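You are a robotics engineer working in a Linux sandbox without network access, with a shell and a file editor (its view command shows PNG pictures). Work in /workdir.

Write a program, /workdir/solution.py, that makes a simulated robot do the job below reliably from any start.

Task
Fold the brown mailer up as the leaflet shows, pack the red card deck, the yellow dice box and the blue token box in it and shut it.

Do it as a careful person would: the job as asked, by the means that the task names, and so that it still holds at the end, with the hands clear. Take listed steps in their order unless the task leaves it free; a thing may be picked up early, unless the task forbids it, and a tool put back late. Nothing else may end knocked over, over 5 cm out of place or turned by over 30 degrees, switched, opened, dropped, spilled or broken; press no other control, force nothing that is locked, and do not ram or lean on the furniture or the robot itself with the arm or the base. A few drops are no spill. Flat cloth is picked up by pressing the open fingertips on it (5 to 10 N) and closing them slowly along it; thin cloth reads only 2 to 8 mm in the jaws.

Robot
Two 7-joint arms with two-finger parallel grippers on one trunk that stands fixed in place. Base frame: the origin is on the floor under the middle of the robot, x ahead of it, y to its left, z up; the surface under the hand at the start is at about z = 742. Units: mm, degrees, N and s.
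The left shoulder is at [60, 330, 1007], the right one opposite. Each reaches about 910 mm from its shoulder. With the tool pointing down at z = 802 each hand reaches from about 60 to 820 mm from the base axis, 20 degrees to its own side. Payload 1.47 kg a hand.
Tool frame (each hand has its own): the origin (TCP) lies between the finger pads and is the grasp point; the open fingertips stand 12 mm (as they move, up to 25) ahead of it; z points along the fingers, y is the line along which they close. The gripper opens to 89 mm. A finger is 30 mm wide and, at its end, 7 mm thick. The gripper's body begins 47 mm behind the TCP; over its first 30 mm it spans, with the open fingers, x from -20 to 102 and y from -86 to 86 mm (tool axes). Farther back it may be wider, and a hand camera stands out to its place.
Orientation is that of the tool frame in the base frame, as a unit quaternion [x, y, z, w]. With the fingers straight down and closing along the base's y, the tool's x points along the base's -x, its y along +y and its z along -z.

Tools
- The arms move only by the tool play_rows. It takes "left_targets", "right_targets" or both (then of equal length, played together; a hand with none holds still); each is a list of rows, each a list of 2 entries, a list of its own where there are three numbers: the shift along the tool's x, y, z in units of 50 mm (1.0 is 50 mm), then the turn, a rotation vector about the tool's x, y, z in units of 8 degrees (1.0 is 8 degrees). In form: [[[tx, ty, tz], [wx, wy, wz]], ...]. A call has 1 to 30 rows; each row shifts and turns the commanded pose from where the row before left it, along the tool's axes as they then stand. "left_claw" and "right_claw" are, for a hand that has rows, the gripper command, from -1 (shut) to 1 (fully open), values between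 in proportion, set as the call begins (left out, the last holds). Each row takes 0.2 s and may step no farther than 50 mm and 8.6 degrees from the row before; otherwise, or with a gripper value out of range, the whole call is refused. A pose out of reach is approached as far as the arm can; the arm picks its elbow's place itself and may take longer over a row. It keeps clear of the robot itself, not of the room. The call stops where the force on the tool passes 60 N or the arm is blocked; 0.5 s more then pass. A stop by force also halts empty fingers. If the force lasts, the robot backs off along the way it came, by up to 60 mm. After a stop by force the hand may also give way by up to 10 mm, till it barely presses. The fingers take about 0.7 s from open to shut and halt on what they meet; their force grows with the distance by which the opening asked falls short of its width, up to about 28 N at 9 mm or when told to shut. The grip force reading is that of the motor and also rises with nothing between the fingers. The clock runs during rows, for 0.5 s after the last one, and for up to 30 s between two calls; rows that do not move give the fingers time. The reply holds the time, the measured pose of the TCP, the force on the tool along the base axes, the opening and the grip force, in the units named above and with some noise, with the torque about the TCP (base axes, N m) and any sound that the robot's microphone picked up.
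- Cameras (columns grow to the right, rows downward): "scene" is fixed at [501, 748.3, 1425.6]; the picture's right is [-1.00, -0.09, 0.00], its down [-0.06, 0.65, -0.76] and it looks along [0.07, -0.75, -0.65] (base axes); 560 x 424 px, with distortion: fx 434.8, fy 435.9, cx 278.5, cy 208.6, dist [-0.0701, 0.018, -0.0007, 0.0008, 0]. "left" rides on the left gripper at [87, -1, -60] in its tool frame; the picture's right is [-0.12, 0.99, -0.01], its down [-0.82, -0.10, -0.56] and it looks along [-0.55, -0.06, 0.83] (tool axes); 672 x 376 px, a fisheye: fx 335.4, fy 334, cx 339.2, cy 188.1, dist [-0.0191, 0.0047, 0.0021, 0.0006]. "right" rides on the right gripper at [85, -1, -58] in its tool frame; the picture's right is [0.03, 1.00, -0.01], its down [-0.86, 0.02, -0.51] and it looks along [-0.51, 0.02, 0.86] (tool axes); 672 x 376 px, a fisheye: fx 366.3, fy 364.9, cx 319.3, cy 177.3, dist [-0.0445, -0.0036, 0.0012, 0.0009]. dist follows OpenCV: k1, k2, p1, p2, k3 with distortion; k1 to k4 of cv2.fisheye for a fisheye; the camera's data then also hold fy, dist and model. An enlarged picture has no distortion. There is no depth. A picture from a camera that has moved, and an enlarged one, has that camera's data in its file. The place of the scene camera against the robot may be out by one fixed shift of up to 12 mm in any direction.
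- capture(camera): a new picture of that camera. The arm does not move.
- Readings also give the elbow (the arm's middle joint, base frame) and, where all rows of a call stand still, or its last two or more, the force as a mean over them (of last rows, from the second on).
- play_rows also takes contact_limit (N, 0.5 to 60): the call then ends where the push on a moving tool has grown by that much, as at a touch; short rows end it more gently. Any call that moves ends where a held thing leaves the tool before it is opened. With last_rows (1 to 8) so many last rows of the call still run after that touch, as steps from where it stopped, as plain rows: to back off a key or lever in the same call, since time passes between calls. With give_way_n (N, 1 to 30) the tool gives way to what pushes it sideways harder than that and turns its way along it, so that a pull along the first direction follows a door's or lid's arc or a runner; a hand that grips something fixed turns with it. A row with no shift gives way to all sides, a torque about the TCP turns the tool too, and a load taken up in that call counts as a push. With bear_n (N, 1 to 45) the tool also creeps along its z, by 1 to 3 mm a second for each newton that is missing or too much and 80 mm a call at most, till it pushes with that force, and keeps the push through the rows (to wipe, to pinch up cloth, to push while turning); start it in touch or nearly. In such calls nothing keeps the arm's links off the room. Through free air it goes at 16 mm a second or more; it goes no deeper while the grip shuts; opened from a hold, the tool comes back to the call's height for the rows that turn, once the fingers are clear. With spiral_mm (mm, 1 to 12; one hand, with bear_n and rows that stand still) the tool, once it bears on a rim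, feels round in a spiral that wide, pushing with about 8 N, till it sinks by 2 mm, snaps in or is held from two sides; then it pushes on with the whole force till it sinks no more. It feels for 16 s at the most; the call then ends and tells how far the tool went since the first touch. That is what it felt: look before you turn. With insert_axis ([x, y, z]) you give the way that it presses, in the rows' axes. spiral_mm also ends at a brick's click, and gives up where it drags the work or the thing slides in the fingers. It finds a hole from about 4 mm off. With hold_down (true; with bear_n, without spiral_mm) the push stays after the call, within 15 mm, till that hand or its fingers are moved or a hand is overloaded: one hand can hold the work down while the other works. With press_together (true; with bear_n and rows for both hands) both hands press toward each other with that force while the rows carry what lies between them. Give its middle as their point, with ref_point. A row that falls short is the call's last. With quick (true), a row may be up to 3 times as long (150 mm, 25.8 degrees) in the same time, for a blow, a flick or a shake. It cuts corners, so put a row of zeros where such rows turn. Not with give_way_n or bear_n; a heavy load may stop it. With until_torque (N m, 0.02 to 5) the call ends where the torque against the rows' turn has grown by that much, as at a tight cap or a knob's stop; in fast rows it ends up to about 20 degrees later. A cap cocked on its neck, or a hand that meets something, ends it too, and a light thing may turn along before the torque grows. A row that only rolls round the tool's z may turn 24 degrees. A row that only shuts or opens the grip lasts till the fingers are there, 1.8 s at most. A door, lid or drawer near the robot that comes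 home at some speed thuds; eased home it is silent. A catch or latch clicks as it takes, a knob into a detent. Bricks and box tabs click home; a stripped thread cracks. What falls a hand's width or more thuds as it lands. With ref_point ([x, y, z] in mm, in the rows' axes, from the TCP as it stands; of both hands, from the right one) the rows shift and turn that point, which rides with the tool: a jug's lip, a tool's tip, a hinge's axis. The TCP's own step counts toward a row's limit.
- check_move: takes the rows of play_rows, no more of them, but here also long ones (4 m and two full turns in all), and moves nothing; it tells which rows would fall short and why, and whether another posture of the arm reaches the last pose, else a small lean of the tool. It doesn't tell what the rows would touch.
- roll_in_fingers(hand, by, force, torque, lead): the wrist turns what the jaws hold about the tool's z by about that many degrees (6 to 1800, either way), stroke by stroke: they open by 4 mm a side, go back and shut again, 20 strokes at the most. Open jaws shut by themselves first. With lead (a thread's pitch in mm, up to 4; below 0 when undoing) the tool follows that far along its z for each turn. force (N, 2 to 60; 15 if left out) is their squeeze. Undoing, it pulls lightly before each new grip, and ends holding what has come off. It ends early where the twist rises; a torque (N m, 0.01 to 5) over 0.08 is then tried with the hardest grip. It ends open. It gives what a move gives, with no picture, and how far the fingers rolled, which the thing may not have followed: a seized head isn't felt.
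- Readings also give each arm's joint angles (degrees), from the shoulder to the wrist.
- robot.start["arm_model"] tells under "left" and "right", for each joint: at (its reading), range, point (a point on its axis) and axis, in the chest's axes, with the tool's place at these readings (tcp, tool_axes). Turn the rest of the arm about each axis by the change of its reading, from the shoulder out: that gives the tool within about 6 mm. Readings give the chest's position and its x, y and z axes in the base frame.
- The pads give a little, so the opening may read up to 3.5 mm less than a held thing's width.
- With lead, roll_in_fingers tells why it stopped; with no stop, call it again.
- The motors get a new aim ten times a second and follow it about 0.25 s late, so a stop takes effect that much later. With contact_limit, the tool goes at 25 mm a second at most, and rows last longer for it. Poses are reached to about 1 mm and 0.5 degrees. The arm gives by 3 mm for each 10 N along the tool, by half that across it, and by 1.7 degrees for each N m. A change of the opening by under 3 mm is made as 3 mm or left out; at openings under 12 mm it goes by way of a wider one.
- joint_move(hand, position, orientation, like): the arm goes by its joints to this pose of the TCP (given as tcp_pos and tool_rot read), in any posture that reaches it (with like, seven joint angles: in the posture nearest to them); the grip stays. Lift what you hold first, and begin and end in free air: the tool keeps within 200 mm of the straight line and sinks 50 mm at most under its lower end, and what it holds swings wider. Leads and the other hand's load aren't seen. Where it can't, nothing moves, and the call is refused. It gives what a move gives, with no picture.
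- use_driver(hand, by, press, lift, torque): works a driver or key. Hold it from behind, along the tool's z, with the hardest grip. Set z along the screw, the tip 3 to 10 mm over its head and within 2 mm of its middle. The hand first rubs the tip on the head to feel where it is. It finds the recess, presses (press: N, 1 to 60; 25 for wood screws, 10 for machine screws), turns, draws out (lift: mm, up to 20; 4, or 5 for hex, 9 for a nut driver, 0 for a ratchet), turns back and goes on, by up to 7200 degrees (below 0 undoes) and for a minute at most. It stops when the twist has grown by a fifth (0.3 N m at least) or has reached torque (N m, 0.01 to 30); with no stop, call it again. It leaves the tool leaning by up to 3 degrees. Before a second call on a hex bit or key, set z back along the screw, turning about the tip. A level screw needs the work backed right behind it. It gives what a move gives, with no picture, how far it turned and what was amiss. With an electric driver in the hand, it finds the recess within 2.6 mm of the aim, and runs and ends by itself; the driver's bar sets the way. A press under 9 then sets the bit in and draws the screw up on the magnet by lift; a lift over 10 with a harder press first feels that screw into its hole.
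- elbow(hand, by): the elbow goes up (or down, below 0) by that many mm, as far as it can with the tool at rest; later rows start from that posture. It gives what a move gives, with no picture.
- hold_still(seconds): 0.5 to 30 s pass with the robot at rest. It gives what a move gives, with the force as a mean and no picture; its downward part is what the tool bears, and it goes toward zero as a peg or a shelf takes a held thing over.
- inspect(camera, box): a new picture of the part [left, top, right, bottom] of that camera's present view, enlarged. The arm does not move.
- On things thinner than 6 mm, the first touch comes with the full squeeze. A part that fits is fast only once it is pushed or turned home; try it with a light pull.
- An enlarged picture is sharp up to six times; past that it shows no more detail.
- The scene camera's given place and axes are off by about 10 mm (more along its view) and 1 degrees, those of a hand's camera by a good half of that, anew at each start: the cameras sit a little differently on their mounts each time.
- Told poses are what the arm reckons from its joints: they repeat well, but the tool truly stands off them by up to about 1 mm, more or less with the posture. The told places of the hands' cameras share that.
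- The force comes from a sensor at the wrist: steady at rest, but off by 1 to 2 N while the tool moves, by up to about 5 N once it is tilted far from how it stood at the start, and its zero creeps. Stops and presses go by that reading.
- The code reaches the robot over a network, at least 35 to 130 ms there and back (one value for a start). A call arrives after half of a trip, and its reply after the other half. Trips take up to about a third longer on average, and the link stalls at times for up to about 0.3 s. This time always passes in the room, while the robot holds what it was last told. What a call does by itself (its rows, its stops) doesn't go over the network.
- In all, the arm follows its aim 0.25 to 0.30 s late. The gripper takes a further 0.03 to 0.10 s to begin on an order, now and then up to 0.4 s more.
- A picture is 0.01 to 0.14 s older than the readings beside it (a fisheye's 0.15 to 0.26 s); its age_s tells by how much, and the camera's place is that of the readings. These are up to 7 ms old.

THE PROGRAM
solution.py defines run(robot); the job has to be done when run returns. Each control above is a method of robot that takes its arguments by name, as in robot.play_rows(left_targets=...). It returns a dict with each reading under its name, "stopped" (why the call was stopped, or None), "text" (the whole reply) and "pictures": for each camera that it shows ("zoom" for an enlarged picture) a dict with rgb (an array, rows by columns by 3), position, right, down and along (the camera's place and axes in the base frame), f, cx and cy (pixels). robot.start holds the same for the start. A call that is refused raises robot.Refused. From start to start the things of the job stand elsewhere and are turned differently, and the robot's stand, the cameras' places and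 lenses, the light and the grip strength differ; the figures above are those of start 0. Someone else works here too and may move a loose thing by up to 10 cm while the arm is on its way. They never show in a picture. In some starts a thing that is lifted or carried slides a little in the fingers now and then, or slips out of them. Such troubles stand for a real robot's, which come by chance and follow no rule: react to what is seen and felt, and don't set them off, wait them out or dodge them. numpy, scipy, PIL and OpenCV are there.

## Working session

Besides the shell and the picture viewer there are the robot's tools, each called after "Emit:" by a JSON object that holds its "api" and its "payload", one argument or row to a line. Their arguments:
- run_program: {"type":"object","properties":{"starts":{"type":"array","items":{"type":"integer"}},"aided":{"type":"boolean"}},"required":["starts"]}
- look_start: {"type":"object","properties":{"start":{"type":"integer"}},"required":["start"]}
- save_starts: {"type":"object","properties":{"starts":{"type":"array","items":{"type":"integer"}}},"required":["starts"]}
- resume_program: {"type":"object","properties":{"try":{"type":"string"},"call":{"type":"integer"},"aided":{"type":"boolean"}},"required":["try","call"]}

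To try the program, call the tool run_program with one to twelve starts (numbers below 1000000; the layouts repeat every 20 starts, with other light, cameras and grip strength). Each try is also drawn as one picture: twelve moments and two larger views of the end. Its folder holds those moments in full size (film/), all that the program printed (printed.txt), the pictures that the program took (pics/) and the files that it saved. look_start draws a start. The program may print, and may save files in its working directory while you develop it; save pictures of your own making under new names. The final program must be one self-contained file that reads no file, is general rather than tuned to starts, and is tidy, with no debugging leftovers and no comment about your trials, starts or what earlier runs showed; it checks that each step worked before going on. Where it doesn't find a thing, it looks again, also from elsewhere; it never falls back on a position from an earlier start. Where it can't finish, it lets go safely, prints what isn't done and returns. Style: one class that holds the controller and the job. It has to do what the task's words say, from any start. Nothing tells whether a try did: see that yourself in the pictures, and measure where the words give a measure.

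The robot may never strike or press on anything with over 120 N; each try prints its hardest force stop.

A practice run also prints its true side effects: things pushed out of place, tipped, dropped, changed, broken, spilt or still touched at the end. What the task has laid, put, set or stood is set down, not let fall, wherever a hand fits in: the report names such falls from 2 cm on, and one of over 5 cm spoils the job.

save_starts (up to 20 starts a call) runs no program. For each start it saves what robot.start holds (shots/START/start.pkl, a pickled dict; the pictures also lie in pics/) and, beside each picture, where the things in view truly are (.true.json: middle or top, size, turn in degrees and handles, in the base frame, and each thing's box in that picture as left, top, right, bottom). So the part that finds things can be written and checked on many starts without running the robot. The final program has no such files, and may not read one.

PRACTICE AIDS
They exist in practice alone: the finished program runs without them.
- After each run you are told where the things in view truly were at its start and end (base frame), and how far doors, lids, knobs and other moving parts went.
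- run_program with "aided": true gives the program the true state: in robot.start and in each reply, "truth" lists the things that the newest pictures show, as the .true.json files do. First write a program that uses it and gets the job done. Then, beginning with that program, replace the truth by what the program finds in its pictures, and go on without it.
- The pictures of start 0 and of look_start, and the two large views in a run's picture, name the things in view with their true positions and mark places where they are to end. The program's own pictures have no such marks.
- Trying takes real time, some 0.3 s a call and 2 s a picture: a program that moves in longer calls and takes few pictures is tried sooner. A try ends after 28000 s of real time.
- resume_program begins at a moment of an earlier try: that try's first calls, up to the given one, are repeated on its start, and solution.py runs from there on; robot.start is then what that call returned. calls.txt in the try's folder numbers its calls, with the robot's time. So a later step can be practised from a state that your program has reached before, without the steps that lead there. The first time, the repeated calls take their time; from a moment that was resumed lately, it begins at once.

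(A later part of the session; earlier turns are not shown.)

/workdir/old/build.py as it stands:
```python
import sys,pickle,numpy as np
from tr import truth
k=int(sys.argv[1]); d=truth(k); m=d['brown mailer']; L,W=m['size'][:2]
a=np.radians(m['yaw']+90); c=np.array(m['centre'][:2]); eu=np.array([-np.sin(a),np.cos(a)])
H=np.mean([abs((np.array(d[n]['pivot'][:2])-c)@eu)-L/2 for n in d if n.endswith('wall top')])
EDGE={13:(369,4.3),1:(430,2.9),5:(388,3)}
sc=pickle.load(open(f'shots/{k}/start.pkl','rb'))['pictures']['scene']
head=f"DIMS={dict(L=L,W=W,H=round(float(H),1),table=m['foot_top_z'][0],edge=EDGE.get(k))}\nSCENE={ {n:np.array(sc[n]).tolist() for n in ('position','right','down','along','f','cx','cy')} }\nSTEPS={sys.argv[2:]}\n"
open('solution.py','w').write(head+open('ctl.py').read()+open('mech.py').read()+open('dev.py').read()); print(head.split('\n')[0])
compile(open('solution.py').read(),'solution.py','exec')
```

```bash
cd /workdir && sed -n 400,740p job.py; cat tail.py dev.py
```

```text
        """Push an ear in far enough for it to spring back to a right angle."""
        arc = [self.ear_arc(hand, end, a) for a in span(-60, 157, 9)]
        p, R = arc[0]
        way = (V(45, hand * 25, 200), V(30, hand * 10, 30), 4 * X) if end > 0 else (V(0, hand * 20, 130), V(-8, 0, 70), -8 * X)
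        self.approach(hand, [(p + by, R) for by in way], 0, arc[::8], 15)
        self.go({hand: arc})
        self.wait(5)
        self.rep('far', hand)
        self.state[f'{NAME[hand]} {END[end]} ear'] = 88
        self.go({hand: [self.ear_arc(hand, end, a) for a in span(157, 70, 15)]})
        self.move({hand: [(V(-20, hand * (self.L / 2 + 45), z), R) for z in (50, 145)]})

    def ears(self, hand):
        names = {end: f'{NAME[hand]} {END[end]} ear' for end in (1, -1)}
        for _ in range(3):
            self.bring(-hand, self.ear_place(hand))
            for end, name in names.items():
                if self.angle(name) < 76:
                    self.ear(hand, end)
            self.rest(hand)
            self.look(*names.values())
            if min(map(self.angle, names.values())) >= 76:
                return
        raise RuntimeError(f'the {NAME[hand]} ears do not stay folded')

    def side_arc(self, hand, a):
        """The fingers under the side wall's free edge, with the wall at this angle."""
        roll = np.interp(a, [35, 80], [50, 0])
        R = lean(hand, -cos(roll) * X - hand * sin(roll) * Y, out=np.interp(a, [35, 85], [45, 0]))
        up = np.interp(a, [30, 45], [20, 0])
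        r = 2 * self.H - 14 + up
        p = V(-5, hand * (self.L / 2 + r * cos(a) + 1.5 * sin(a)), 1.5 + r * sin(a) - 1.5 * cos(a))
        return p + up * R[:, 2] + hand * (7 * cos(roll) + 12 * sin(roll)) * np.cross(X, R[:, 2]), R

    def raise_side(self, hand):
        """Lift the mailer to get a finger under the side wall, and break its crease."""
        p, R = self.side_arc(hand, 14)
        held = self.pose(-hand)
        self.travel(hand, (p + V(0, hand * 20, 110), R), [(p + hand * 30 * Y, R), self.side_arc(hand, 85)])
        self.move({hand: [(p + V(0, hand * 30, 60), R), (p + hand * 30 * Y, R)], -hand: self.shifted(-hand, 55 * Z)},
                  {hand: 0}, step=25)
        self.move({hand: (p, R)})
        self.move({-hand: held}, step=12)
        self.rep('down', hand, -hand)
        self.go({hand: [self.side_arc(hand, a) for a in span(18, 85, 6)]}, still=2)
        self.rep('85', hand)
        self.go({hand: [self.side_arc(hand, a) for a in span(85, 38, 8)]})
        self.state[f'{NAME[hand]} outer wall'] = 44
        self.move({hand: [self.shifted(hand, V(0, hand * 30, 25)), self.shifted(hand, V(0, hand * 25, 90))]})

    def nudge(self, hand):
        """Tip the lid forward by its wing, so that the back ears sit down on the base."""
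        R = lean(hand, -X - hand * 0.3 * Y, out=25)
        p = V(self.W / 2, hand * (self.L / 2 + 12), self.H + self.W - 52)
        self.approach(hand, [(p + V(75, hand * 85, 70), R), (p + V(75, hand * 30, 0), R), (p + V(60, 0, -5), R)], 0, [(p, R)])
        self.go({hand: (p + 2 * X, R)}, step=12, still=5)
        self.rep('nudge', hand)
        self.move({hand: (p + 30 * X, R)}, step=5)
        self.state['back wall'] = 89
        self.move({hand: [(p + V(45, hand * 70, 50), R), (p + V(-20, hand * 80, 90), R)]})

    def roll_arc(self, hand, b, opening, fallen=0.0):
        """The open fingers astride the side wall, the inner one having turned the inner wall by this angle."""
        r, top = self.H - np.interp(b, [0, 90, 130, 155], [13, 17, 17, 14]), min(0.85 * b, 99)
        inboard = 6.7 * sin(top) + r * sin(b) - 1.5 * cos(b)
        z = self.H + 6.7 * cos(top) + r * cos(b) + 1.5 * sin(b) - setback(opening)
        R = turn(X, -hand * fallen)
        return V(-5, hand * self.L / 2, 1.5) + R @ V(0, hand * (opening / 2 - inboard), z), R @ aim(-Z, -X)

    def straddle(self, hand):
        """Stand the side wall up and get the fingers astride it, with the inner wall turned over the ears."""
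        outer, top, inner = (self.angle(f'{NAME[hand]} {part}') for part in SIDE)
        wide = self.H - 1
        last = self.roll_arc(hand, 155, 30)
        if top + inner > 45:  # it has been rolled before and has sprung open
            arc = [self.roll_arc(hand, 108, wide, fallen) for fallen in span(90 - outer, 0, 8)]
            p, R = arc[0]
            self.approach(hand, [(p + V(0, hand * 40, 130), R), (p - 40 * R[:, 2], R)], wide, [arc[0], last], 45)
        else:
            p, R = self.side_arc(hand, 38)
            self.approach(hand, [(p + V(0, hand * 25, 90), R), (p + hand * 35 * Y, R)], 0, [self.side_arc(hand, 85), last])
            self.go({hand: [self.side_arc(hand, a) for a in span(38, 85, 8)]})
            self.move({hand: self.roll_arc(hand, -25, wide)}, {hand: wide})
            arc = [self.roll_arc(hand, b, wide) for b in span(-10, 108, 9)]
        self.go({hand: arc})
        self.rep('astride', hand)

    def pinch_home(self, hand):
        """Turn the inner wall down and pinch it against the outer one. True if the jaws close on the three layers."""
        for b in (118, 130, 142, 154):
            opening = (self.H - 16) * sin(b) + 13
            self.go({hand: self.roll_arc(hand, b, opening)}, {hand: opening}, still=1)
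        self.rep('b154', hand)
        for opening, outward in ((22, -8), (0, -3), (0, 6), (0, 11), (0, 15)):  # a pull outward helps the tabs along
            self.go({hand: (V(-5, hand * (self.L / 2 + outward), self.H - 47), aim(-Z, -X))}, {hand: opening}, step=8, still=3)
            self.rep(f'o{opening} {outward}', hand)
            if self.read(hand, 'opening') < 11.5 or self.read(hand, 'opening') > 34:
                break
        self.go({hand: (V(-5, hand * (self.L / 2 - 3), self.H - 47), aim(-Z, -X))}, step=8, still=2)
        return self.read(hand, 'opening') < 12

    def roll(self, hand):
        """Roll the inner wall over the ears and press its tabs into their slots."""
        self.straddle(hand)
        for _ in range(3):
            if self.pinch_home(hand):
                break
        self.grip(hand, 30)
        self.move({hand: self.shifted(hand, 70 * Z)})
        self.rep('off', hand)
        self.grip(hand, 0)
        self.move({hand: (V(-2, hand * (self.L / 2 - 6), self.H + 8), aim(-Z, -X))})
        self.bear(hand, 15)
        self.wait(2)
        self.rep('seated', hand)
        self.state.update({f'{NAME[hand]} {part}': 90 for part in SIDE})
        self.move({hand: self.shifted(hand, V(-30, hand * 10, 70))})

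    def side_wall(self, hand):
        parts = [f'{NAME[hand]} {part}' for part in SIDE]
        for _ in range(4):
            self.bring(-hand, self.side_place(hand))
            if self.angle(parts[0]) < 30:
                self.raise_side(hand)
            self.nudge(hand)
            self.look(parts[0], 'back wall')
            if self.angle(parts[0]) >= 30 and self.angle('back wall') > 85:
                self.roll(hand)
                self.rest(hand)
                self.look(*parts, other=dict(zip(parts, (51, 55, 50))))
                if self.angle(parts[0]) > 80:
                    self.locked += parts + [f'{NAME[hand]} {end} ear' for end in END.values()]
                    self.state.update(dict.fromkeys(self.locked[1:], 90))
                    return
        raise RuntimeError(f'the {NAME[hand]} side wall does not lock')

    # ---- packing

    def pack(self, name):
        """Lay one thing on the stack in the middle of the mailer."""
        for _ in range(5):
            self.make_room()
            hand = LEFT if self.state[name, 'y'] > 0 else RIGHT
            if self.take(hand, name) and self.lay_in(hand, name):
                self.packed.append(name)
            p, R = self.pose(hand)
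            self.move({hand: (self.above(hand, p), R)}, {hand: 0})
            self.rest(hand)
            if name in self.packed:
                return
        raise RuntimeError(f'the {name} could not be packed')

    def take(self, hand, name):
        """Grip a thing by its long sides. True if it is in the fingers."""
        def grasp(camera):
            p, along = self.item(name)
            return p + (5 - setback(self.state[name, 'W'])) * Z, aim(-Z, along * np.sign(along @ camera)) @ turn(Y, -pitch)

        def path(p, R):
            return [(self.above(hand, p), R), (p + 85 * Z, R), (p, R), *self.carry_path(hand, p, R)]

        away = self.from_shoulder(hand, self.item(name)[0])
        pitch = np.interp(np.linalg.norm(away), [640, 690], [6, 0])  # keeps the wrist off the upright lid
        p, R = max((grasp(turn(Z, -hand * a) @ away) for a in (45, 80)), key=lambda pose: self.plan(hand, path(*pose))[0])
        self.approach(hand, path(p, R)[:2], 89, path(p, R)[2:])
        if not self.still_there(hand, name):
            return False
        p, R = grasp(R[:, 0])
        width = self.state[name, 'W']
        self.move({hand: (p + 25 * Z, R)}, {hand: min(width + 24, 89)})
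        if self.go({hand: (p, R)}, step=6, contact_limit=6):
            self.go({hand: (p, R)}, {hand: width - 8}, still=3)
            self.rep('grasp', hand)
            if width - 6 < self.read(hand, 'opening') < width + 5:
                return True
            self.grip(hand, width + 20)
        self.move({hand: self.shifted(hand, 50 * Z)})
        return False

    def carry_path(self, hand, p, R):
        """From a grasp low over the table to the mailer's side, and over the side wall."""
        side, low, high = hand * self.L / 2, p[2] + 28, p[2] + self.H + 10
        half = unit(R[:, 0] - X - hand * Y)  # the camera passes on the inner side
        way = ((*p[:2], low, R[:, 0]), (p[0], hand * max(self.L / 2 + 170, abs(p[1])), low, R[:, 0]),
               (-25, side + hand * 170, low, half), (-25, side + hand * 90, low, half - X),
               (-25, side + hand * 45, high, half - 2 * X), (-20, 0, high, -X))
        return [(V(x, y, z), aim(-Z, camera) @ aim(-Z, R[:, 0]).T @ R) for x, y, z, camera in way]

    def lay_in(self, hand, name):
        """Carry the gripped thing into the mailer and set it down, close to the back wall. True if it lies there."""
        p, R = self.pose(hand)
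        path = self.carry_path(hand, p, R)
        Q, width = path[-1][1], self.state[name, 'W']
        floor = 3 + sum(self.state[n, 'H'] for n in self.packed)
        x = self.W / 2 - max(3 + self.state[name, 'L'] / 2, 49)
        high = p[2] + self.H + 10
        self.carrying = True
        held = self.go({hand: path + [(V(x - 4, 0, high), Q)]}, still=2)
        if held:
            self.state.update(zip([(name, n) for n in (*PLACE, 'floor')],
                                  (*(self.origin + self.axes @ V(x - 4, 0, 0))[:2], self.state['turn'], self.H + 10)))
            share = self.fit([self.capture(NAME[hand])], {(name, 'x'): 8, (name, 'y'): 2, (name, 'floor'): 2}, (30, 20, 10, 5), name)
            self.rep_items(name, share)
            slid = np.clip(self.item(name)[0][0] - (x - 4), -15, 15) if share > 0.1 else 0.0
            self.go({hand: (V(x - slid, 0, high), Q)})
            self.go({hand: (V(x - slid, 0, p[2] + floor - 5), Q)}, step=5, contact_limit=5)
            self.rep('set', hand)
        self.carrying = False
        down = held and self.tip(hand)[2] < p[2] + floor + 8
        self.grip(hand, width + 8)
        self.move({hand: self.shifted(hand, (self.H + 15) * Z)})
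        return down

    # ---- the lid

    def lid(self):
        """How far the lid leans forward from upright."""
        return self.angle('back wall') + self.angle('lid') - 90

    def wing_arc(self, hand, b, opening):
        """The open fingers astride the upright lid's edge, the near one having turned the wing by this angle."""
        r, R = 41, turn(Y, -self.lid())
        hinge = V(self.W / 2 + self.H * cos(self.angle('back wall')), 0, self.H + 1.5)
        x = -r * sin(b) + 1.5 * cos(b) + opening / 2
        y = self.L / 2 - 11.5 + r * cos(b) + 1.5 * sin(b) - setback(opening) + 2
        return hinge + R @ V(x, hand * y, 0.47 * self.W), R @ lean(hand, -hand * Y, out=68)

    def wing(self, hand):
        name = f'{NAME[hand]} lid wing'
        self.bring(-hand, self.side_place(hand))
        for _ in range(2):
            p, R = self.wing_arc(hand, -35, 54)
            self.approach(hand, [(p + V(-10, hand * 65, 70), R), (p + hand * 45 * Y, R), (p, R)], 54,
                          [self.wing_arc(hand, 162, 16)], 20)
            self.go({hand: [self.wing_arc(hand, b, 54) for b in span(-20, 115, 10)]}, still=2)
            self.rep('b115', hand)
            for b, opening in ((132, 36), (148, 26), (162, 16)):
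                self.go({hand: self.wing_arc(hand, b, opening)}, {hand: opening}, still=1)
            self.wait(5)
            self.rep('b162', hand)
            p, R = self.wing_arc(hand, 80, 54)
            self.go({hand: [self.wing_arc(hand, b, 54) for b in (135, 120, 100)] + [(p, R)]}, {hand: 54})
            self.state[name] = 94
            self.move({hand: (p + hand * 50 * Y, R)})
            self.move({hand: (p + V(0, hand * 80, 70), R)}, {hand: 0})
            self.rest(hand)
            self.look(name)
            if self.angle(name) > 80:
                return
        raise RuntimeError(f'the {name} does not stay folded')

    def steady(self, hand):
        """Bear on the top of the side wall, clear of the wing."""
        R = lean(hand, X, out=52)
        p = V(-5, hand * (self.L / 2 - 6), self.H + 9)
        self.approach(hand, [(p + V(-20, hand * 70, 90), R), (p + V(-10, hand * 40, 30), R), (p + 5 * Z, R)], 0)
        self.bear(hand, 22)
        self.rep('steady', hand)

    def flap_pose(self, lid, flap):
        """The left hand holding the tuck flap by its side edge, at these angles of lid and flap."""
        along = turn(Y, -lid - flap) @ Z
        p = V(self.W / 2, self.L / 2 - 31, self.H + 1.5) + (self.W - 4.5) * turn(Y, -lid) @ Z + 22 * along
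        return p, aim(-Y, -along)

    def crease_flap(self):
        p, R = self.flap_pose(self.lid(), self.angle('tuck flap'))
        self.approach(LEFT, [(p + V(0, 90, 40), R), (p + 60 * Y, R), (p, R)], 60, [self.flap_pose(40, 82)], 50)
        self.go({LEFT: (p, R)}, {LEFT: 0}, still=3)
        self.rep('pinched', LEFT)
        self.go({LEFT: [self.flap_pose(*angles) for angles in ((5, 20), (10, 40), (15, 55), (20, 70), (30, 78), (40, 82))]})
        self.wait(4)
        self.rep('creased', LEFT, RIGHT)
        self.go({LEFT: [self.flap_pose(*angles) for angles in ((34, 70), (28, 58), (22, 47))]}, still=1)
        self.grip(LEFT, 20)
        self.state.update({'lid': 112 - self.angle('back wall'), 'tuck flap': 47})
        self.move({LEFT: self.shifted(LEFT, 45 * Y)})
        self.rep('out', LEFT)

    def roof_pose(self, lid, flap):
        """The left hand's open fingers astride the flap's crease: one pushes the flap, the other follows the lid."""
        up, along = turn(Y, -lid) @ Z, turn(Y, -lid - flap) @ Z
        ridge = V(self.W / 2, self.L / 2 - 45, self.H + 1.5) + (self.W - 4.5) * up
        front = ridge + 38 * along + 1.5 * np.cross(Y, along)
        gap = (ridge - front) @ np.cross(Y, up) + 3.5
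        across = (gap * np.cross(Y, up) - np.sqrt(STRIDE ** 2 - gap ** 2) * up) / STRIDE
        R = aim(-Y, np.cross(across, Y))
        return front + across * STRIDE / 2 + 15 * R[:, 0], R

    def shut_arc(self, a):
        """The left hand's rear finger on the lid, which stands at this angle."""
        up = turn(Y, -a) @ Z
        rear = V(self.W / 2, self.L / 2 - 45, self.H + 1.5) + (self.W - 48) * up + 1.5 * np.cross(Y, up)
        return rear + V(-STRIDE / 2, 0, 15), aim(-Y, Z)

    def tuck(self):
        """Bend the flap under, lead it in behind the front wall and press the lid home."""
        apex = 2 * np.degrees(np.arcsin((self.H - 6) / 2 / (self.W - 4.5)))
        entry = V(90 - apex, 90 + apex / 2)  # lid and flap as the flap's edge just passes the front wall
        start = V(self.lid(), self.angle('tuck flap') + 5)
        led = [entry + by for by in ((-20, -4), (-14, 5), (-8, 12), (-3, 12), (2, 11), (8, 7)) if entry[0] + by[0] > start[0]]
        path = [self.roof_pose(*angles) for angles in [*span(start, led[0], 10), *led[1:]]] if led else []
        path += [self.shut_arc(a) for a in span(max(start[0], entry[0] + 13), 87, 3)]
        p, R = path[0]
        self.approach(LEFT, [(p + 35 * R[:, 0] + 70 * Y, R), (p + 35 * R[:, 0], R)], STRIDE, path[::4], 50)
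        self.go({LEFT: path}, still=2, step=6)
        self.rep('87', LEFT, RIGHT)
        self.bear(LEFT, 15)
        self.wait(4)
        self.rep('pressed', LEFT, RIGHT)
        self.state.update({'lid': 88, 'tuck flap': 90, 'left lid wing': 90, 'right lid wing': 90})
        self.move({LEFT: self.shifted(LEFT, 110 * Z), RIGHT: self.shifted(RIGHT, V(0, -30, 90))}, step=20)
        self.grip(LEFT, 0)
        self.rest(LEFT, RIGHT)
        self.look('lid', 'tuck flap', other={'lid': 48, 'tuck flap': 62})

    def shut(self):
        self.set_down()
        for _ in range(3):
            self.steady(RIGHT)
            if self.angle('tuck flap') < 35:
                self.crease_flap()
            self.tuck()
            if self.lid() > 85:
                return
        raise RuntimeError('the lid does not stay shut')

    def front_grip(self, hand):
        """The pose for pinching the front wall: near this hand's end, or in the middle once its wing is folded."""
        y, out = (10, 14) if self.angle(f'{NAME[hand]} lid wing') > 45 else (self.L / 2 - 55, 30)
        return V(-self.W / 2, hand * y, self.H - 22), lean(hand, -hand * Y, out=out)

    # ---- the whole job

    def steps(self):
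        """The steps in the leaflet's order, each with what is still to do from it on."""
        yield 'finding the mailer', self.survey
        yield 'raising the front and back walls', self.long_walls
        first, second = self.sides()
        for hand in (second, first):
            yield f'folding the {NAME[hand]} ears', lambda: self.ears(hand)
        for hand in (first, second):
            yield f'rolling the {NAME[hand]} side wall', lambda: self.side_wall(hand)
        yield 'setting the mailer down', self.set_down
        for name in ITEMS:
            yield f'packing the {name}', lambda: self.pack(name)
        for hand in (RIGHT, LEFT):
            yield f'folding the {NAME[hand]} wing', lambda: self.wing(hand)
        yield 'shutting the lid', self.shut

    def back_off(self):
        """Let go of whatever is held and lift the hands clear."""
        self.carrying = False
        for hand in NAME:
            self.grip(hand, min(self.read(hand, 'opening') + 20, 89))
            self.go({hand: self.shifted(hand, -70 * self.pose(hand)[1][:, 2])}, step=10, contact_limit=15)
            self.go({hand: self.shifted(hand, 60 * Z)}, step=10, contact_limit=15)

    def run(self):
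        for what, step in self.steps():
            try:
                step()
            except (RuntimeError, self.robot.Refused) as trouble:
                print(f'Not done: {what} and all that follows it, because {trouble}.')
                self.back_off()
                return
        print('Done: the mailer is folded, packed and shut.')


def run(robot):
    Job(robot).run()

import pickle,time
np.set_printoptions(precision=1,suppress=True,linewidth=200)
SH=lambda n:''.join(w[0] for w in n.split()).upper()
class Spy:
    def __init__(s,robot):
        s.robot=robot; s.Refused=robot.Refused; s.truth={}; s.fresh={}; s.n=0; s.start=robot.start; s.note(s.start); s.f=open('log.txt','w')
        if 'arm_model' not in s.start: s.start=dict(s.hold_still(seconds=0.5),arm_model=None)
    def log(s,*a): print(*a,file=s.f,flush=True)
    def note(s,r,add=False):
        t={t['name'].replace('brown mailer ',''):t for t in r.get('truth',[])}; s.fresh={**s.fresh,**t} if add else t; s.truth.update(t)
    def __getattr__(s,name):
        def f(**kw):
            r=getattr(s.robot,name)(**kw); s.n+=1; s.note(r,name in('capture','inspect'))
            if name in('play_rows','joint_move','hold_still'):
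                extra=[l[:100] for l in r['text'].split('\n') if not l.startswith(('left_','right_','time','chest','left joints','right joints','stops so'))]
                if extra: s.log('   #',s.n,extra)
            return r
        return f
class Dev(Job):
    def ang(s):
        F=s.robot.fresh; m=F.get('brown mailer')
        return ' '.join(f"{SH(n)}={t['now']:.0f}" for n,t in sorted(F.items()) if 'now' in t and abs(t['now'])>1.5 and (abs(t['now']-90)>1.5 or n in('lid','tuck flap')))+(f" M={s.axes.T@(V(*m['centre'])-s.origin)} {m['yaw']+90-s.state['turn']:.0f} t{m['tilt']}" if m else '')
    def rep(s,tag,*hands):
        s.robot.log(f"[{s.robot.n} {s.now['time']:.0f}s]",tag,*[f"{NAME[h][0]}:{s.tip(h)} f{s.force(h)} o{s.read(h,'opening'):.0f}" for h in hands],s.ang())
    def rep_look(s,views,share):
        F=s.robot.fresh; m=F.get('brown mailer')
        s.robot.log(f"[{s.robot.n} {s.now['time']:.0f}s] LOOK {share:.2f} {s.place()}",f"err{s.place()-V(*m['centre'][:2],m['yaw']+90)}" if m else '',*[f"{SH(n)}={s.angle(n):.0f}"+(f"({F[n]['now']:.0f})" if n in F and abs(F[n]['now']-s.angle(n))>2.5 else '') for n in list(blank(1,1,1))[1:] if min(abs(s.angle(n)),abs(s.angle(n)-90))>2.5 or n in F and abs(F[n]['now']-s.angle(n))>2.5])
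        pickle.dump(dict(s.saved(),now={k:v for k,v in s.now.items() if k!='pictures'},truth=F),open(f'look{s.robot.n:03d}.pkl','wb'))
    def rep_items(s,name=None,share=0):
        o=[]
        for n in [name] if name else [n for n in ITEMS if n not in s.packed]:
            e=V(*[s.state.get((n,i),0) for i in('x','y','turn','L','W')]); t=s.robot.fresh.get(n)
            if t: e-=V(*t['centre'][:2],t['yaw'],*t['size'][:2]); e[2]=(e[2]+90)%180-90
            o.append(f"{n[:3]}{' err' if t else ''}{e}")
        s.robot.log(f'[{s.robot.n}] items {share:.2f}',*o)
    def saved(s):
        d={k:v for k,v in s.__dict__.items() if k not in('robot','now','aimed','scene')}
        d['scene']={k:v for k,v in s.scene.items() if np.size(v)<20}; return d
def run(robot):
    s=Dev(Spy(robot)); t0=time.process_time()
    if SAVED:
        s.__dict__.update(pickle.loads(SAVED)); s.scene['free']=np.zeros((424,560))
    for i,(what,step) in enumerate(s.steps()):
        if not FIRST<=i<=LAST: continue
        s.robot.log('==',i,what,'after call',s.robot.n)
        if i: pickle.dump(s.saved(),open(f'step{i}.pkl','wb'))
        try: step()
        except (RuntimeError,robot.Refused) as e:
            print('TROUBLE',i,what,e); s.rep(f'TROUBLE {e}',LEFT,RIGHT); s.robot.log(s.read(1,'joint angles'),s.read(-1,'joint angles')); s.pictures(LEFT,RIGHT); break
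        if i==0: s.robot.log('dims',V(s.L,s.W,s.H,s.table),V(*s.edge))
    print('cpu',round(time.process_time()-t0))
```

```bash
cd /workdir && cat see.py; cat build.py ed.py
```

```text
    # ---- seeing

    def balls(self, hand):
        """Balls (x, y, z, radius) that hold the arm and its gripper, in the base frame."""
        points = self.skeleton(hand, self.read(hand, 'joint angles'))[2]
        R = Rot.from_quat(self.read(hand, 'tool_rot')).as_matrix()
        grip = gripper_balls(self.read(hand, 'opening')) + V(0, 0, 0, 3)
        grip[:, :3] = grip[:, :3] @ R.T + self.read(hand, 'tcp_pos')
        arm = [span((*points[i], r), (*points[j], r), 40) for i, j, r in ((1, 3, 85), (3, 4, 100), (4, 6, 80))]
        return np.vstack([grip] + arm)

    def project(self, view, points, state=None):
        """Pixels of points of the base frame, with the camera's mounting error taken out."""
        state = state or self.state
        fix = V(*[state.get((view['camera'], i), 0.0) for i in range(6)])
        d = ((points - view['position']) @ view['axes'] - fix[:3]) @ cv2.Rodrigues(np.radians(fix[3:]))[0]
        xy = d[..., :2] / np.maximum(d[..., 2:], 1e-3)
        r, k = np.linalg.norm(xy, axis=-1, keepdims=True) + 1e-9, view.get('dist')
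        if view.get('model') == 'fisheye':
            t = np.arctan(r)
            xy = xy * t * np.polyval([k[3], k[2], k[1], k[0], 1], np.minimum(t, 1.25) ** 2) / r
        elif k is not None:
            xy = xy * np.polyval([k[4], k[1], k[0], 1], np.minimum(r * r, 1.5))
        return np.clip(xy * (view['f'], view.get('fy', view['f'])) + (view['cx'], view['cy']), -5e3, 5e3)

    def view(self, camera, pictures):
        """A picture with the things' colours and the robot's own parts marked in it."""
        kind = 'zoom' if 'zoom' in pictures else camera
        view = dict(pictures[kind], camera=camera)
        view['axes'] = np.column_stack([view['right'], view['down'], view['along']])
        rgb = view['smooth'] = cv2.GaussianBlur(view['rgb'].astype(np.float32), (0, 0), 0.8) + 12
        ratios = -np.diff(np.log(rgb))
        if kind not in self.grey:
            plain = ratios[(rgb.max(2) > 60) & (np.abs(ratios).sum(2) < 0.6)]
            self.grey[kind] = np.median(plain[plain.sum(1) < np.percentile(plain.sum(1), 20) + 0.25], 0)
        a, b = np.moveaxis(ratios - self.grey[kind], 2, 0)
        hue, strength = np.degrees(np.arctan2(b, a)), np.hypot(a, b)
        for thing, (low, high, weak, strong) in COLOURS.items():
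            mask = ((hue > low) & (hue < high) & (strength > weak) & (strength < strong)).astype(np.uint8)
            if thing in ITEMS:  # fill in their labels
                joined = cv2.morphologyEx(mask, cv2.MORPH_CLOSE, np.ones((5, 5)))
                for contour in cv2.findContours(joined, cv2.RETR_EXTERNAL, cv2.CHAIN_APPROX_SIMPLE)[0]:
                    cv2.fillConvexPoly(mask, cv2.convexHull(contour), 1)
            view[thing] = mask.astype(np.float32)
        free = cv2.erode((rgb.max(2) > 18).astype(np.uint8), np.ones((5, 5)), borderValue=0)
        for hand in NAME:
            balls = self.balls(hand)
            d = (balls[:, :3] - view['position']) @ view['axes']
            ahead = (d[:, 2] > 0.3 * np.linalg.norm(d, axis=1)) & (d[:, 2] > balls[:, 3])
            for uv, radius, depth in zip(self.project(view, balls[ahead, :3]), balls[ahead, 3], d[ahead]):
                depth = np.sqrt(depth[2] * np.linalg.norm(depth))
                cv2.circle(free, (int(uv[0]), int(uv[1])), int(view['f'] * radius / depth) + 2, 0, -1)
        view['free'] = free.astype(np.float32)
        return view

    def corners(self, state, thing=MAILER):
        """The corners of a thing's panels in the base frame: [face, corner, xyz]. A box is one thick panel."""
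        if thing in ITEMS:
            x, y, a, floor, *size = (state[thing, n] for n in ('x', 'y', 'turn', 'floor', 'L', 'W', 'H'))
            cube = oblong(-0.5, 0.5, -0.5, 0.5) + V([Z], [0 * Z])
            return cube * size @ turn(Z, a).T + V(x, y, state['table'] + floor)
        panels = folded(state).values()
        faces = np.array([np.vstack([c + side * 1.5 * n for c, n in panels]) for side in (1, -1)])
        return faces @ turn(Z, state['turn']).T + V(state['x'], state['y'], state['table'])

    def rims(self, thing=MAILER):
        """Weights that turn the corners into points round each panel; each point's panel; which are no corners."""
        weights, owners, on_edge, first = [], [], [], 0
        outlines = self.corners(self.state, thing)[:1] if thing in ITEMS else [c for c, _ in folded(self.state).values()]
        eye = np.eye(sum(map(len, outlines)))
        for k, outline in enumerate(outlines):
            for i in range(len(outline)):
                j = (i + 1) % len(outline)
                n = int(np.linalg.norm(outline[j] - outline[i]) / 7) + 1
                weights += [eye[first + i] * (1 - f) + eye[first + j] * f for f in np.arange(n) / n]
                owners += [k] * n
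                on_edge += [False] + [True] * (n - 1)
            first += len(outline)
        return np.array(weights), np.array(owners), np.array(on_edge), thing

    def outline(self, view, state, rims):
        """The model drawn into a view: its mask, and the points on its silhouette with their face and normal."""
        weights, owners, on_edge, thing = rims
        uv = self.project(view, weights @ self.corners(state, thing), state)
        mask, normals = np.zeros(view['free'].shape, np.uint8), np.zeros_like(uv[0])
        for k in range(owners[-1] + 1):
            loops = uv[:, owners == k]
            for loop in loops:
                cv2.fillPoly(mask, [np.round(loop * 8).astype(np.int32)], 1, shift=3)
            loop = loops.mean(0)
            way = np.sign(cv2.contourArea(loop.astype(np.float32), oriented=True))
            normals[owners == k] = unit(np.roll(loop, -1, 0) - np.roll(loop, 1, 0))[:, ::-1] * (way, -way)
        face = ((uv[1] - uv[0]) * normals).sum(1) > 0
        uv = np.where(face[:, None], uv[1], uv[0])
        mask = mask.astype(np.float32)
        keep = on_edge & (sample(mask, uv + V(2.5, 5)[:, None, None] * normals).max(0) < 0.3)
        keep &= sample(view['free'], uv + V(-3, 3)[:, None, None] * normals).min(0) > 0.9
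        return mask, np.flatnonzero(keep), face[keep].astype(int), uv[keep], normals[keep]

    @staticmethod
    def borders(view, inside, uv, normals, reach):
        """How far along each normal the picture passes from inside to outside; nan where it does not."""
        steps = np.arange(-reach - 3, reach + 4)
        line = uv[:, None] + steps[:, None] * normals[:, None]
        inside, rgb = sample(inside, line), sample(view['smooth'], line)
        thing, ground = (unit((rgb * part[..., None]).sum(1)) for part in (inside, 1 - inside))
        tint = unit(thing - ground * (thing * ground).sum(1, keepdims=True))  # blind to shadows on the ground
        contrast = (rgb * tint[:, None]).sum(2)
        drop = contrast[:, 2:-4] - contrast[:, 4:-2]
        fits = (inside[:, :-6] > 0.5) & (inside[:, 6:] < 0.5) & (drop > 3)
        fits[:, 1:-1] &= (drop[:, 1:-1] >= drop[:, :-2]) & (drop[:, 1:-1] > drop[:, 2:])
        best = (fits * drop / (1 + np.abs(steps[3:-3]) / 4))[:, 1:-1].argmax(1) + 1
        a, b, c = (drop[np.arange(len(uv)), best + i] for i in (-1, 0, 1))
        return np.where(fits[np.arange(len(uv)), best], steps[best + 3] + 0.5 * (c - a) / np.maximum(2 * b - a - c, 1e-3), np.nan)

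    def fit(self, views, free, reaches=(16, 12, 8, 5, 3, 3), thing=MAILER):
        """Fit the free values ({name: how far it may be out}) to a thing's outline. The share that matches."""
        state, rims, names = self.state, self.rims(thing), list(free)
        first, slack = V(*[state.get(n, 0.0) for n in names]), V(*free.values())
        values = first.copy()
        for reach in reaches:
            trials = [{**state, n: v + 0.1} for n, v in zip(names, values)]
            shapes = [rims[0] @ self.corners(trial, thing) for trial in trials]
            misses, slopes = [np.zeros(0)], [np.zeros((0, len(names)))]
            for view in views:
                _, points, faces, uv, normals = self.outline(view, state, rims)
                if len(points):
                    halo = view['camera'], 'halo'  # how far blur and shadow put every edge outward, in pixels
                    misses.append(self.borders(view, view[thing], uv, normals, reach) - state.get(halo, 0.0))
                    moved = [self.project(view, shape[faces, points], trial) for trial, shape in zip(trials, shapes)]
                    slopes.append(((moved - uv) * normals).sum(2).T / 0.1 + [n == halo for n in names])
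            miss, J = np.nan_to_num(np.concatenate(misses), nan=1e3), np.vstack(slopes)
            weight = 0.3 / (1 + (miss / (reach / 2)) ** 2) ** 2
            step = np.linalg.solve((J.T * weight) @ J + np.diag(slack ** -2), J.T @ (weight * miss) + (first - values) / slack ** 2)
            values += step
            state.update(zip(names, values))
        return (np.abs(miss - J @ step) < 2).sum() / max(len(miss), 25)

    def mismatch(self, views, state, rims):
        """How many pixels speak against the model in this state."""
        return sum((np.abs(self.outline(view, state, rims)[0] - view[MAILER]) * view['free']).sum() for view in views)

    def from_above(self, views, layer, height, pixel):
        """The views' layers laid onto a level plane and averaged; also the plane's points."""
        grid = table_grid(height, pixel)
        total, count = 0.0, 1e-3
        for view in views:
            uv = self.project(view, grid)
            free = sample(view['free'], uv)
            total, count = total + (free.T * sample(layer(view), uv).T).T, count + free
        return (total.T / count.T).T.astype(np.float32), grid

    def find_blank(self, views):
        flat = [corners for corners, _ in folded(self.state).values() if corners[:, 2].max() < 20]
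        score, *place = self.search(views, MAILER, flat, range(-90, 91, 3), 5.0)
        self.state.update(zip(PLACE, place))
        return score > 0.45

    def search(self, views, thing, shapes, turns, pixel):
        """Search the whole table for a flat shape in the thing's colour: how well it fits (to 1), x, y and turn."""
        plan, grid = self.from_above(views, lambda view: view[thing], self.table + 12 * (thing in ITEMS), pixel)
        half, found = int(max(np.linalg.norm(shape, axis=1).max() for shape in shapes) / pixel) + 8, []
        for a in turns:
            inner = np.zeros((2 * half + 1,) * 2, np.float32)
            for shape in shapes:
                cv2.fillPoly(inner, [np.round((shape @ turn(Z, a).T)[:, 1::-1] / pixel + half).astype(np.int32)], 1)
            ring = cv2.dilate(inner, np.ones((13, 13))) - inner
            score = cv2.filter2D(plan, -1, inner / inner.sum() - ring / ring.sum(), borderType=cv2.BORDER_CONSTANT)
            found.append((score.max(), *grid[np.unravel_index(score.argmax(), score.shape)][:2], float(a)))
        return max(found)

    def find_item(self, views, name):
        """Search the table for one of the things to pack, and measure it. True if it is there."""
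        size = V(*ITEMS[name])
        shape = oblong(-0.5, 0.5, -0.5, 0.5) * size
        score, *place = self.search(views, name, [shape], range(0, 180, 10), 3.0)
        if score < 0.5:
            return False
        self.state.update({(name, n): value for n, value in zip([*PLACE, 'floor', *'LWH'], [*place, 0.0, *size])})
        free = {(name, n): slack for n, slack in {**PLACE, 'L': 6, 'W': 4, 'H': 0.7}.items()}
        return self.fit(views, free, (10, 8, 5, 3, 3), name) > 0.4

    def find_edge(self, views):
        """The table's front edge, as its x at y = 0 and its turn."""
        evidence, count = 0.0, 1e-3
        for view in views:
            rgb, grid = self.from_above([view], lambda view: np.log(view['smooth']), self.table, 2.0)
            bare = self.from_above([view], lambda view: 1 - view[MAILER], self.table, 2.0)[0]
            bare = cv2.erode((bare > 0.95).astype(np.float32), np.ones((9, 15)))
            step = cv2.blur(np.roll(rgb, -2, 0) - np.roll(rgb, 2, 0), (15, 1))
            step = np.abs(step.mean(2)) + 4 * np.abs(np.diff(step)).sum(2)
            evidence, count = evidence + bare * step / (step + 0.15), count + bare
        x, y = grid[..., 0], grid[..., 1]
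        near, found = np.abs(y - self.origin[1]) < 400, []
        for a in np.arange(-25, 25, 0.4):
            line = np.round((x + np.tan(np.radians(a)) * y)[near] / 2).astype(int).clip(0)
            score = np.bincount(line, evidence[near]) / (np.bincount(line, count[near]) + 100)
            score[:130] = score[int((self.origin[0] + np.tan(np.radians(a)) * self.origin[1]) / 2):] = 0
            found.append((score.max(), 2.0 * score.argmax(), a))
        self.edge = max(found)[1:]

    def pictures(self, *hands):
        """Views from these hands' cameras and, enlarged round the mailer, from the scene camera."""
        self.wait(0.5)
        centre = self.project(self.scene, self.origin + self.axes @ V(50, 0, 70))
        half = 340 * self.scene['f'] / np.linalg.norm(self.origin - self.scene['position'])
        box = np.clip([centre - half, centre + half], 0, self.scene['free'].shape[::-1]).astype(int).ravel().tolist()
        return [self.capture(NAME[hand]) for hand in hands] + [self.view('scene', self.robot.inspect(camera='scene', box=box)['pictures'])]

    def capture(self, camera):
        return self.view(camera, self.robot.capture(camera=camera)['pictures'])

    def climb(self, views, steps):
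        """Change the named values ({name: step}) for as long as the model then covers the card better."""
        rims = self.rims()
        least = self.mismatch(views, self.state, rims)
        for moves in ((1, -1, 2, -2, -4, -6, -8), (0.4, -0.4), (0.15, -0.15)):
            before = np.inf
            while least < before:
                before = least
                for name, step in steps.items():
                    for move in moves[:4] if name in PLACE else moves:
                        trial = {**self.state, name: self.angle(name) + move * step}
                        cost = self.mismatch(views, trial, rims) if name in PLACE or trial[name] > -60 else np.inf
                        if cost < least - 30 - 30 * abs(move):
                            least, self.state = cost, trial

    def angle(self, crease):
        return self.state.get(crease, 0.0)

    def look(self, *creases, other=None):
        """Find the mailer's place and its creases' angles anew.

        The named creases may be far from what is expected; `other` is how they stand if the last step failed.
        """
        guesses = [dict(self.state), {**self.state, **(other or {})}]
        loose = {**PLACE, **{name: 4 for name in blank(self.L, self.W, self.H) if name not in self.locked}}
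        for again in (False, True):
            if again:
                self.rest(*[hand for hand in NAME if hand != self.holder])
            views = self.pictures(LEFT, RIGHT)
            expected = min(guesses, key=lambda guess: self.mismatch(views, guess, self.rims()))
            self.state = dict(expected)
            self.fit(views, PLACE, (16, 10))
            self.climb(views, dict.fromkeys(creases, 16))
            share = self.fit(views, loose)
            if share < 0.75:
                self.state = dict(expected)
                self.climb(views, {'x': 40, 'y': 40, 'turn': 12, **dict.fromkeys(creases + ('back wall', 'lid'), 16)})
                share = self.fit(views, loose)
            self.rep_look(views, share)
            if share > 0.55:
                return views
        raise RuntimeError('the mailer is not to be seen')

"""build.py [first last [run dir with stepN.pkl [lookNNN [state overrides]]]] | final"""
import sys,re,glob
def source(): return ''.join(open(f'/workdir/{f}.py').read() for f in('head','ctl','see','job','tail'))
if __name__=='__main__':
    a=sys.argv[1:]; s=source()
    if a==['final']: s=re.sub(r'(?m)^ *self\.rep(_\w+)?\(.*\n','',s)
    else:
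        first,last=map(int,a[:2]) if a else (0,99)
        saved=None
        if first:
            import pickle
            d=pickle.load(open(f'runs/{a[2]}/'+(a[3] if len(a)>3 else f'step{first}')+'.pkl','rb')); d.pop('now',0); d.pop('truth',0)
            if len(a)>4: d['state'].update(eval(a[4]))
            saved=pickle.dumps(d)
        s+=f"FIRST,LAST,SAVED={first},{last},{saved!r}\n"+open('dev.py').read()
    compile(s,'solution.py','exec'); open('solution.py','w').write(s); print('built',len(s.split('\n')))
"""ed.sub(file, name, text): replace method(s) by name; text may hold several methods"""
import re
def put(text,f='mech.py'):
    s=open(f).read()
    for m in re.split(r'(?m)^(?=    def )',text.strip('\n')+'\n'):
        if not m.strip(): continue
        n=re.match(r'    def (\w+)',m)[1]; m=m.rstrip('\n')+'\n\n'
        k=re.search(r'(?ms)^    def '+n+r'\(.*?(?=^    def |^    # ----|\Z)',s)
        s=s[:k.start()]+m+s[k.end():] if k else s+m
    open(f,'w').write(s)
def rep(a,b,f='mech.py'):
    s=open(f).read(); assert a in s,a; open(f,'w').write(s.replace(a,b))
```

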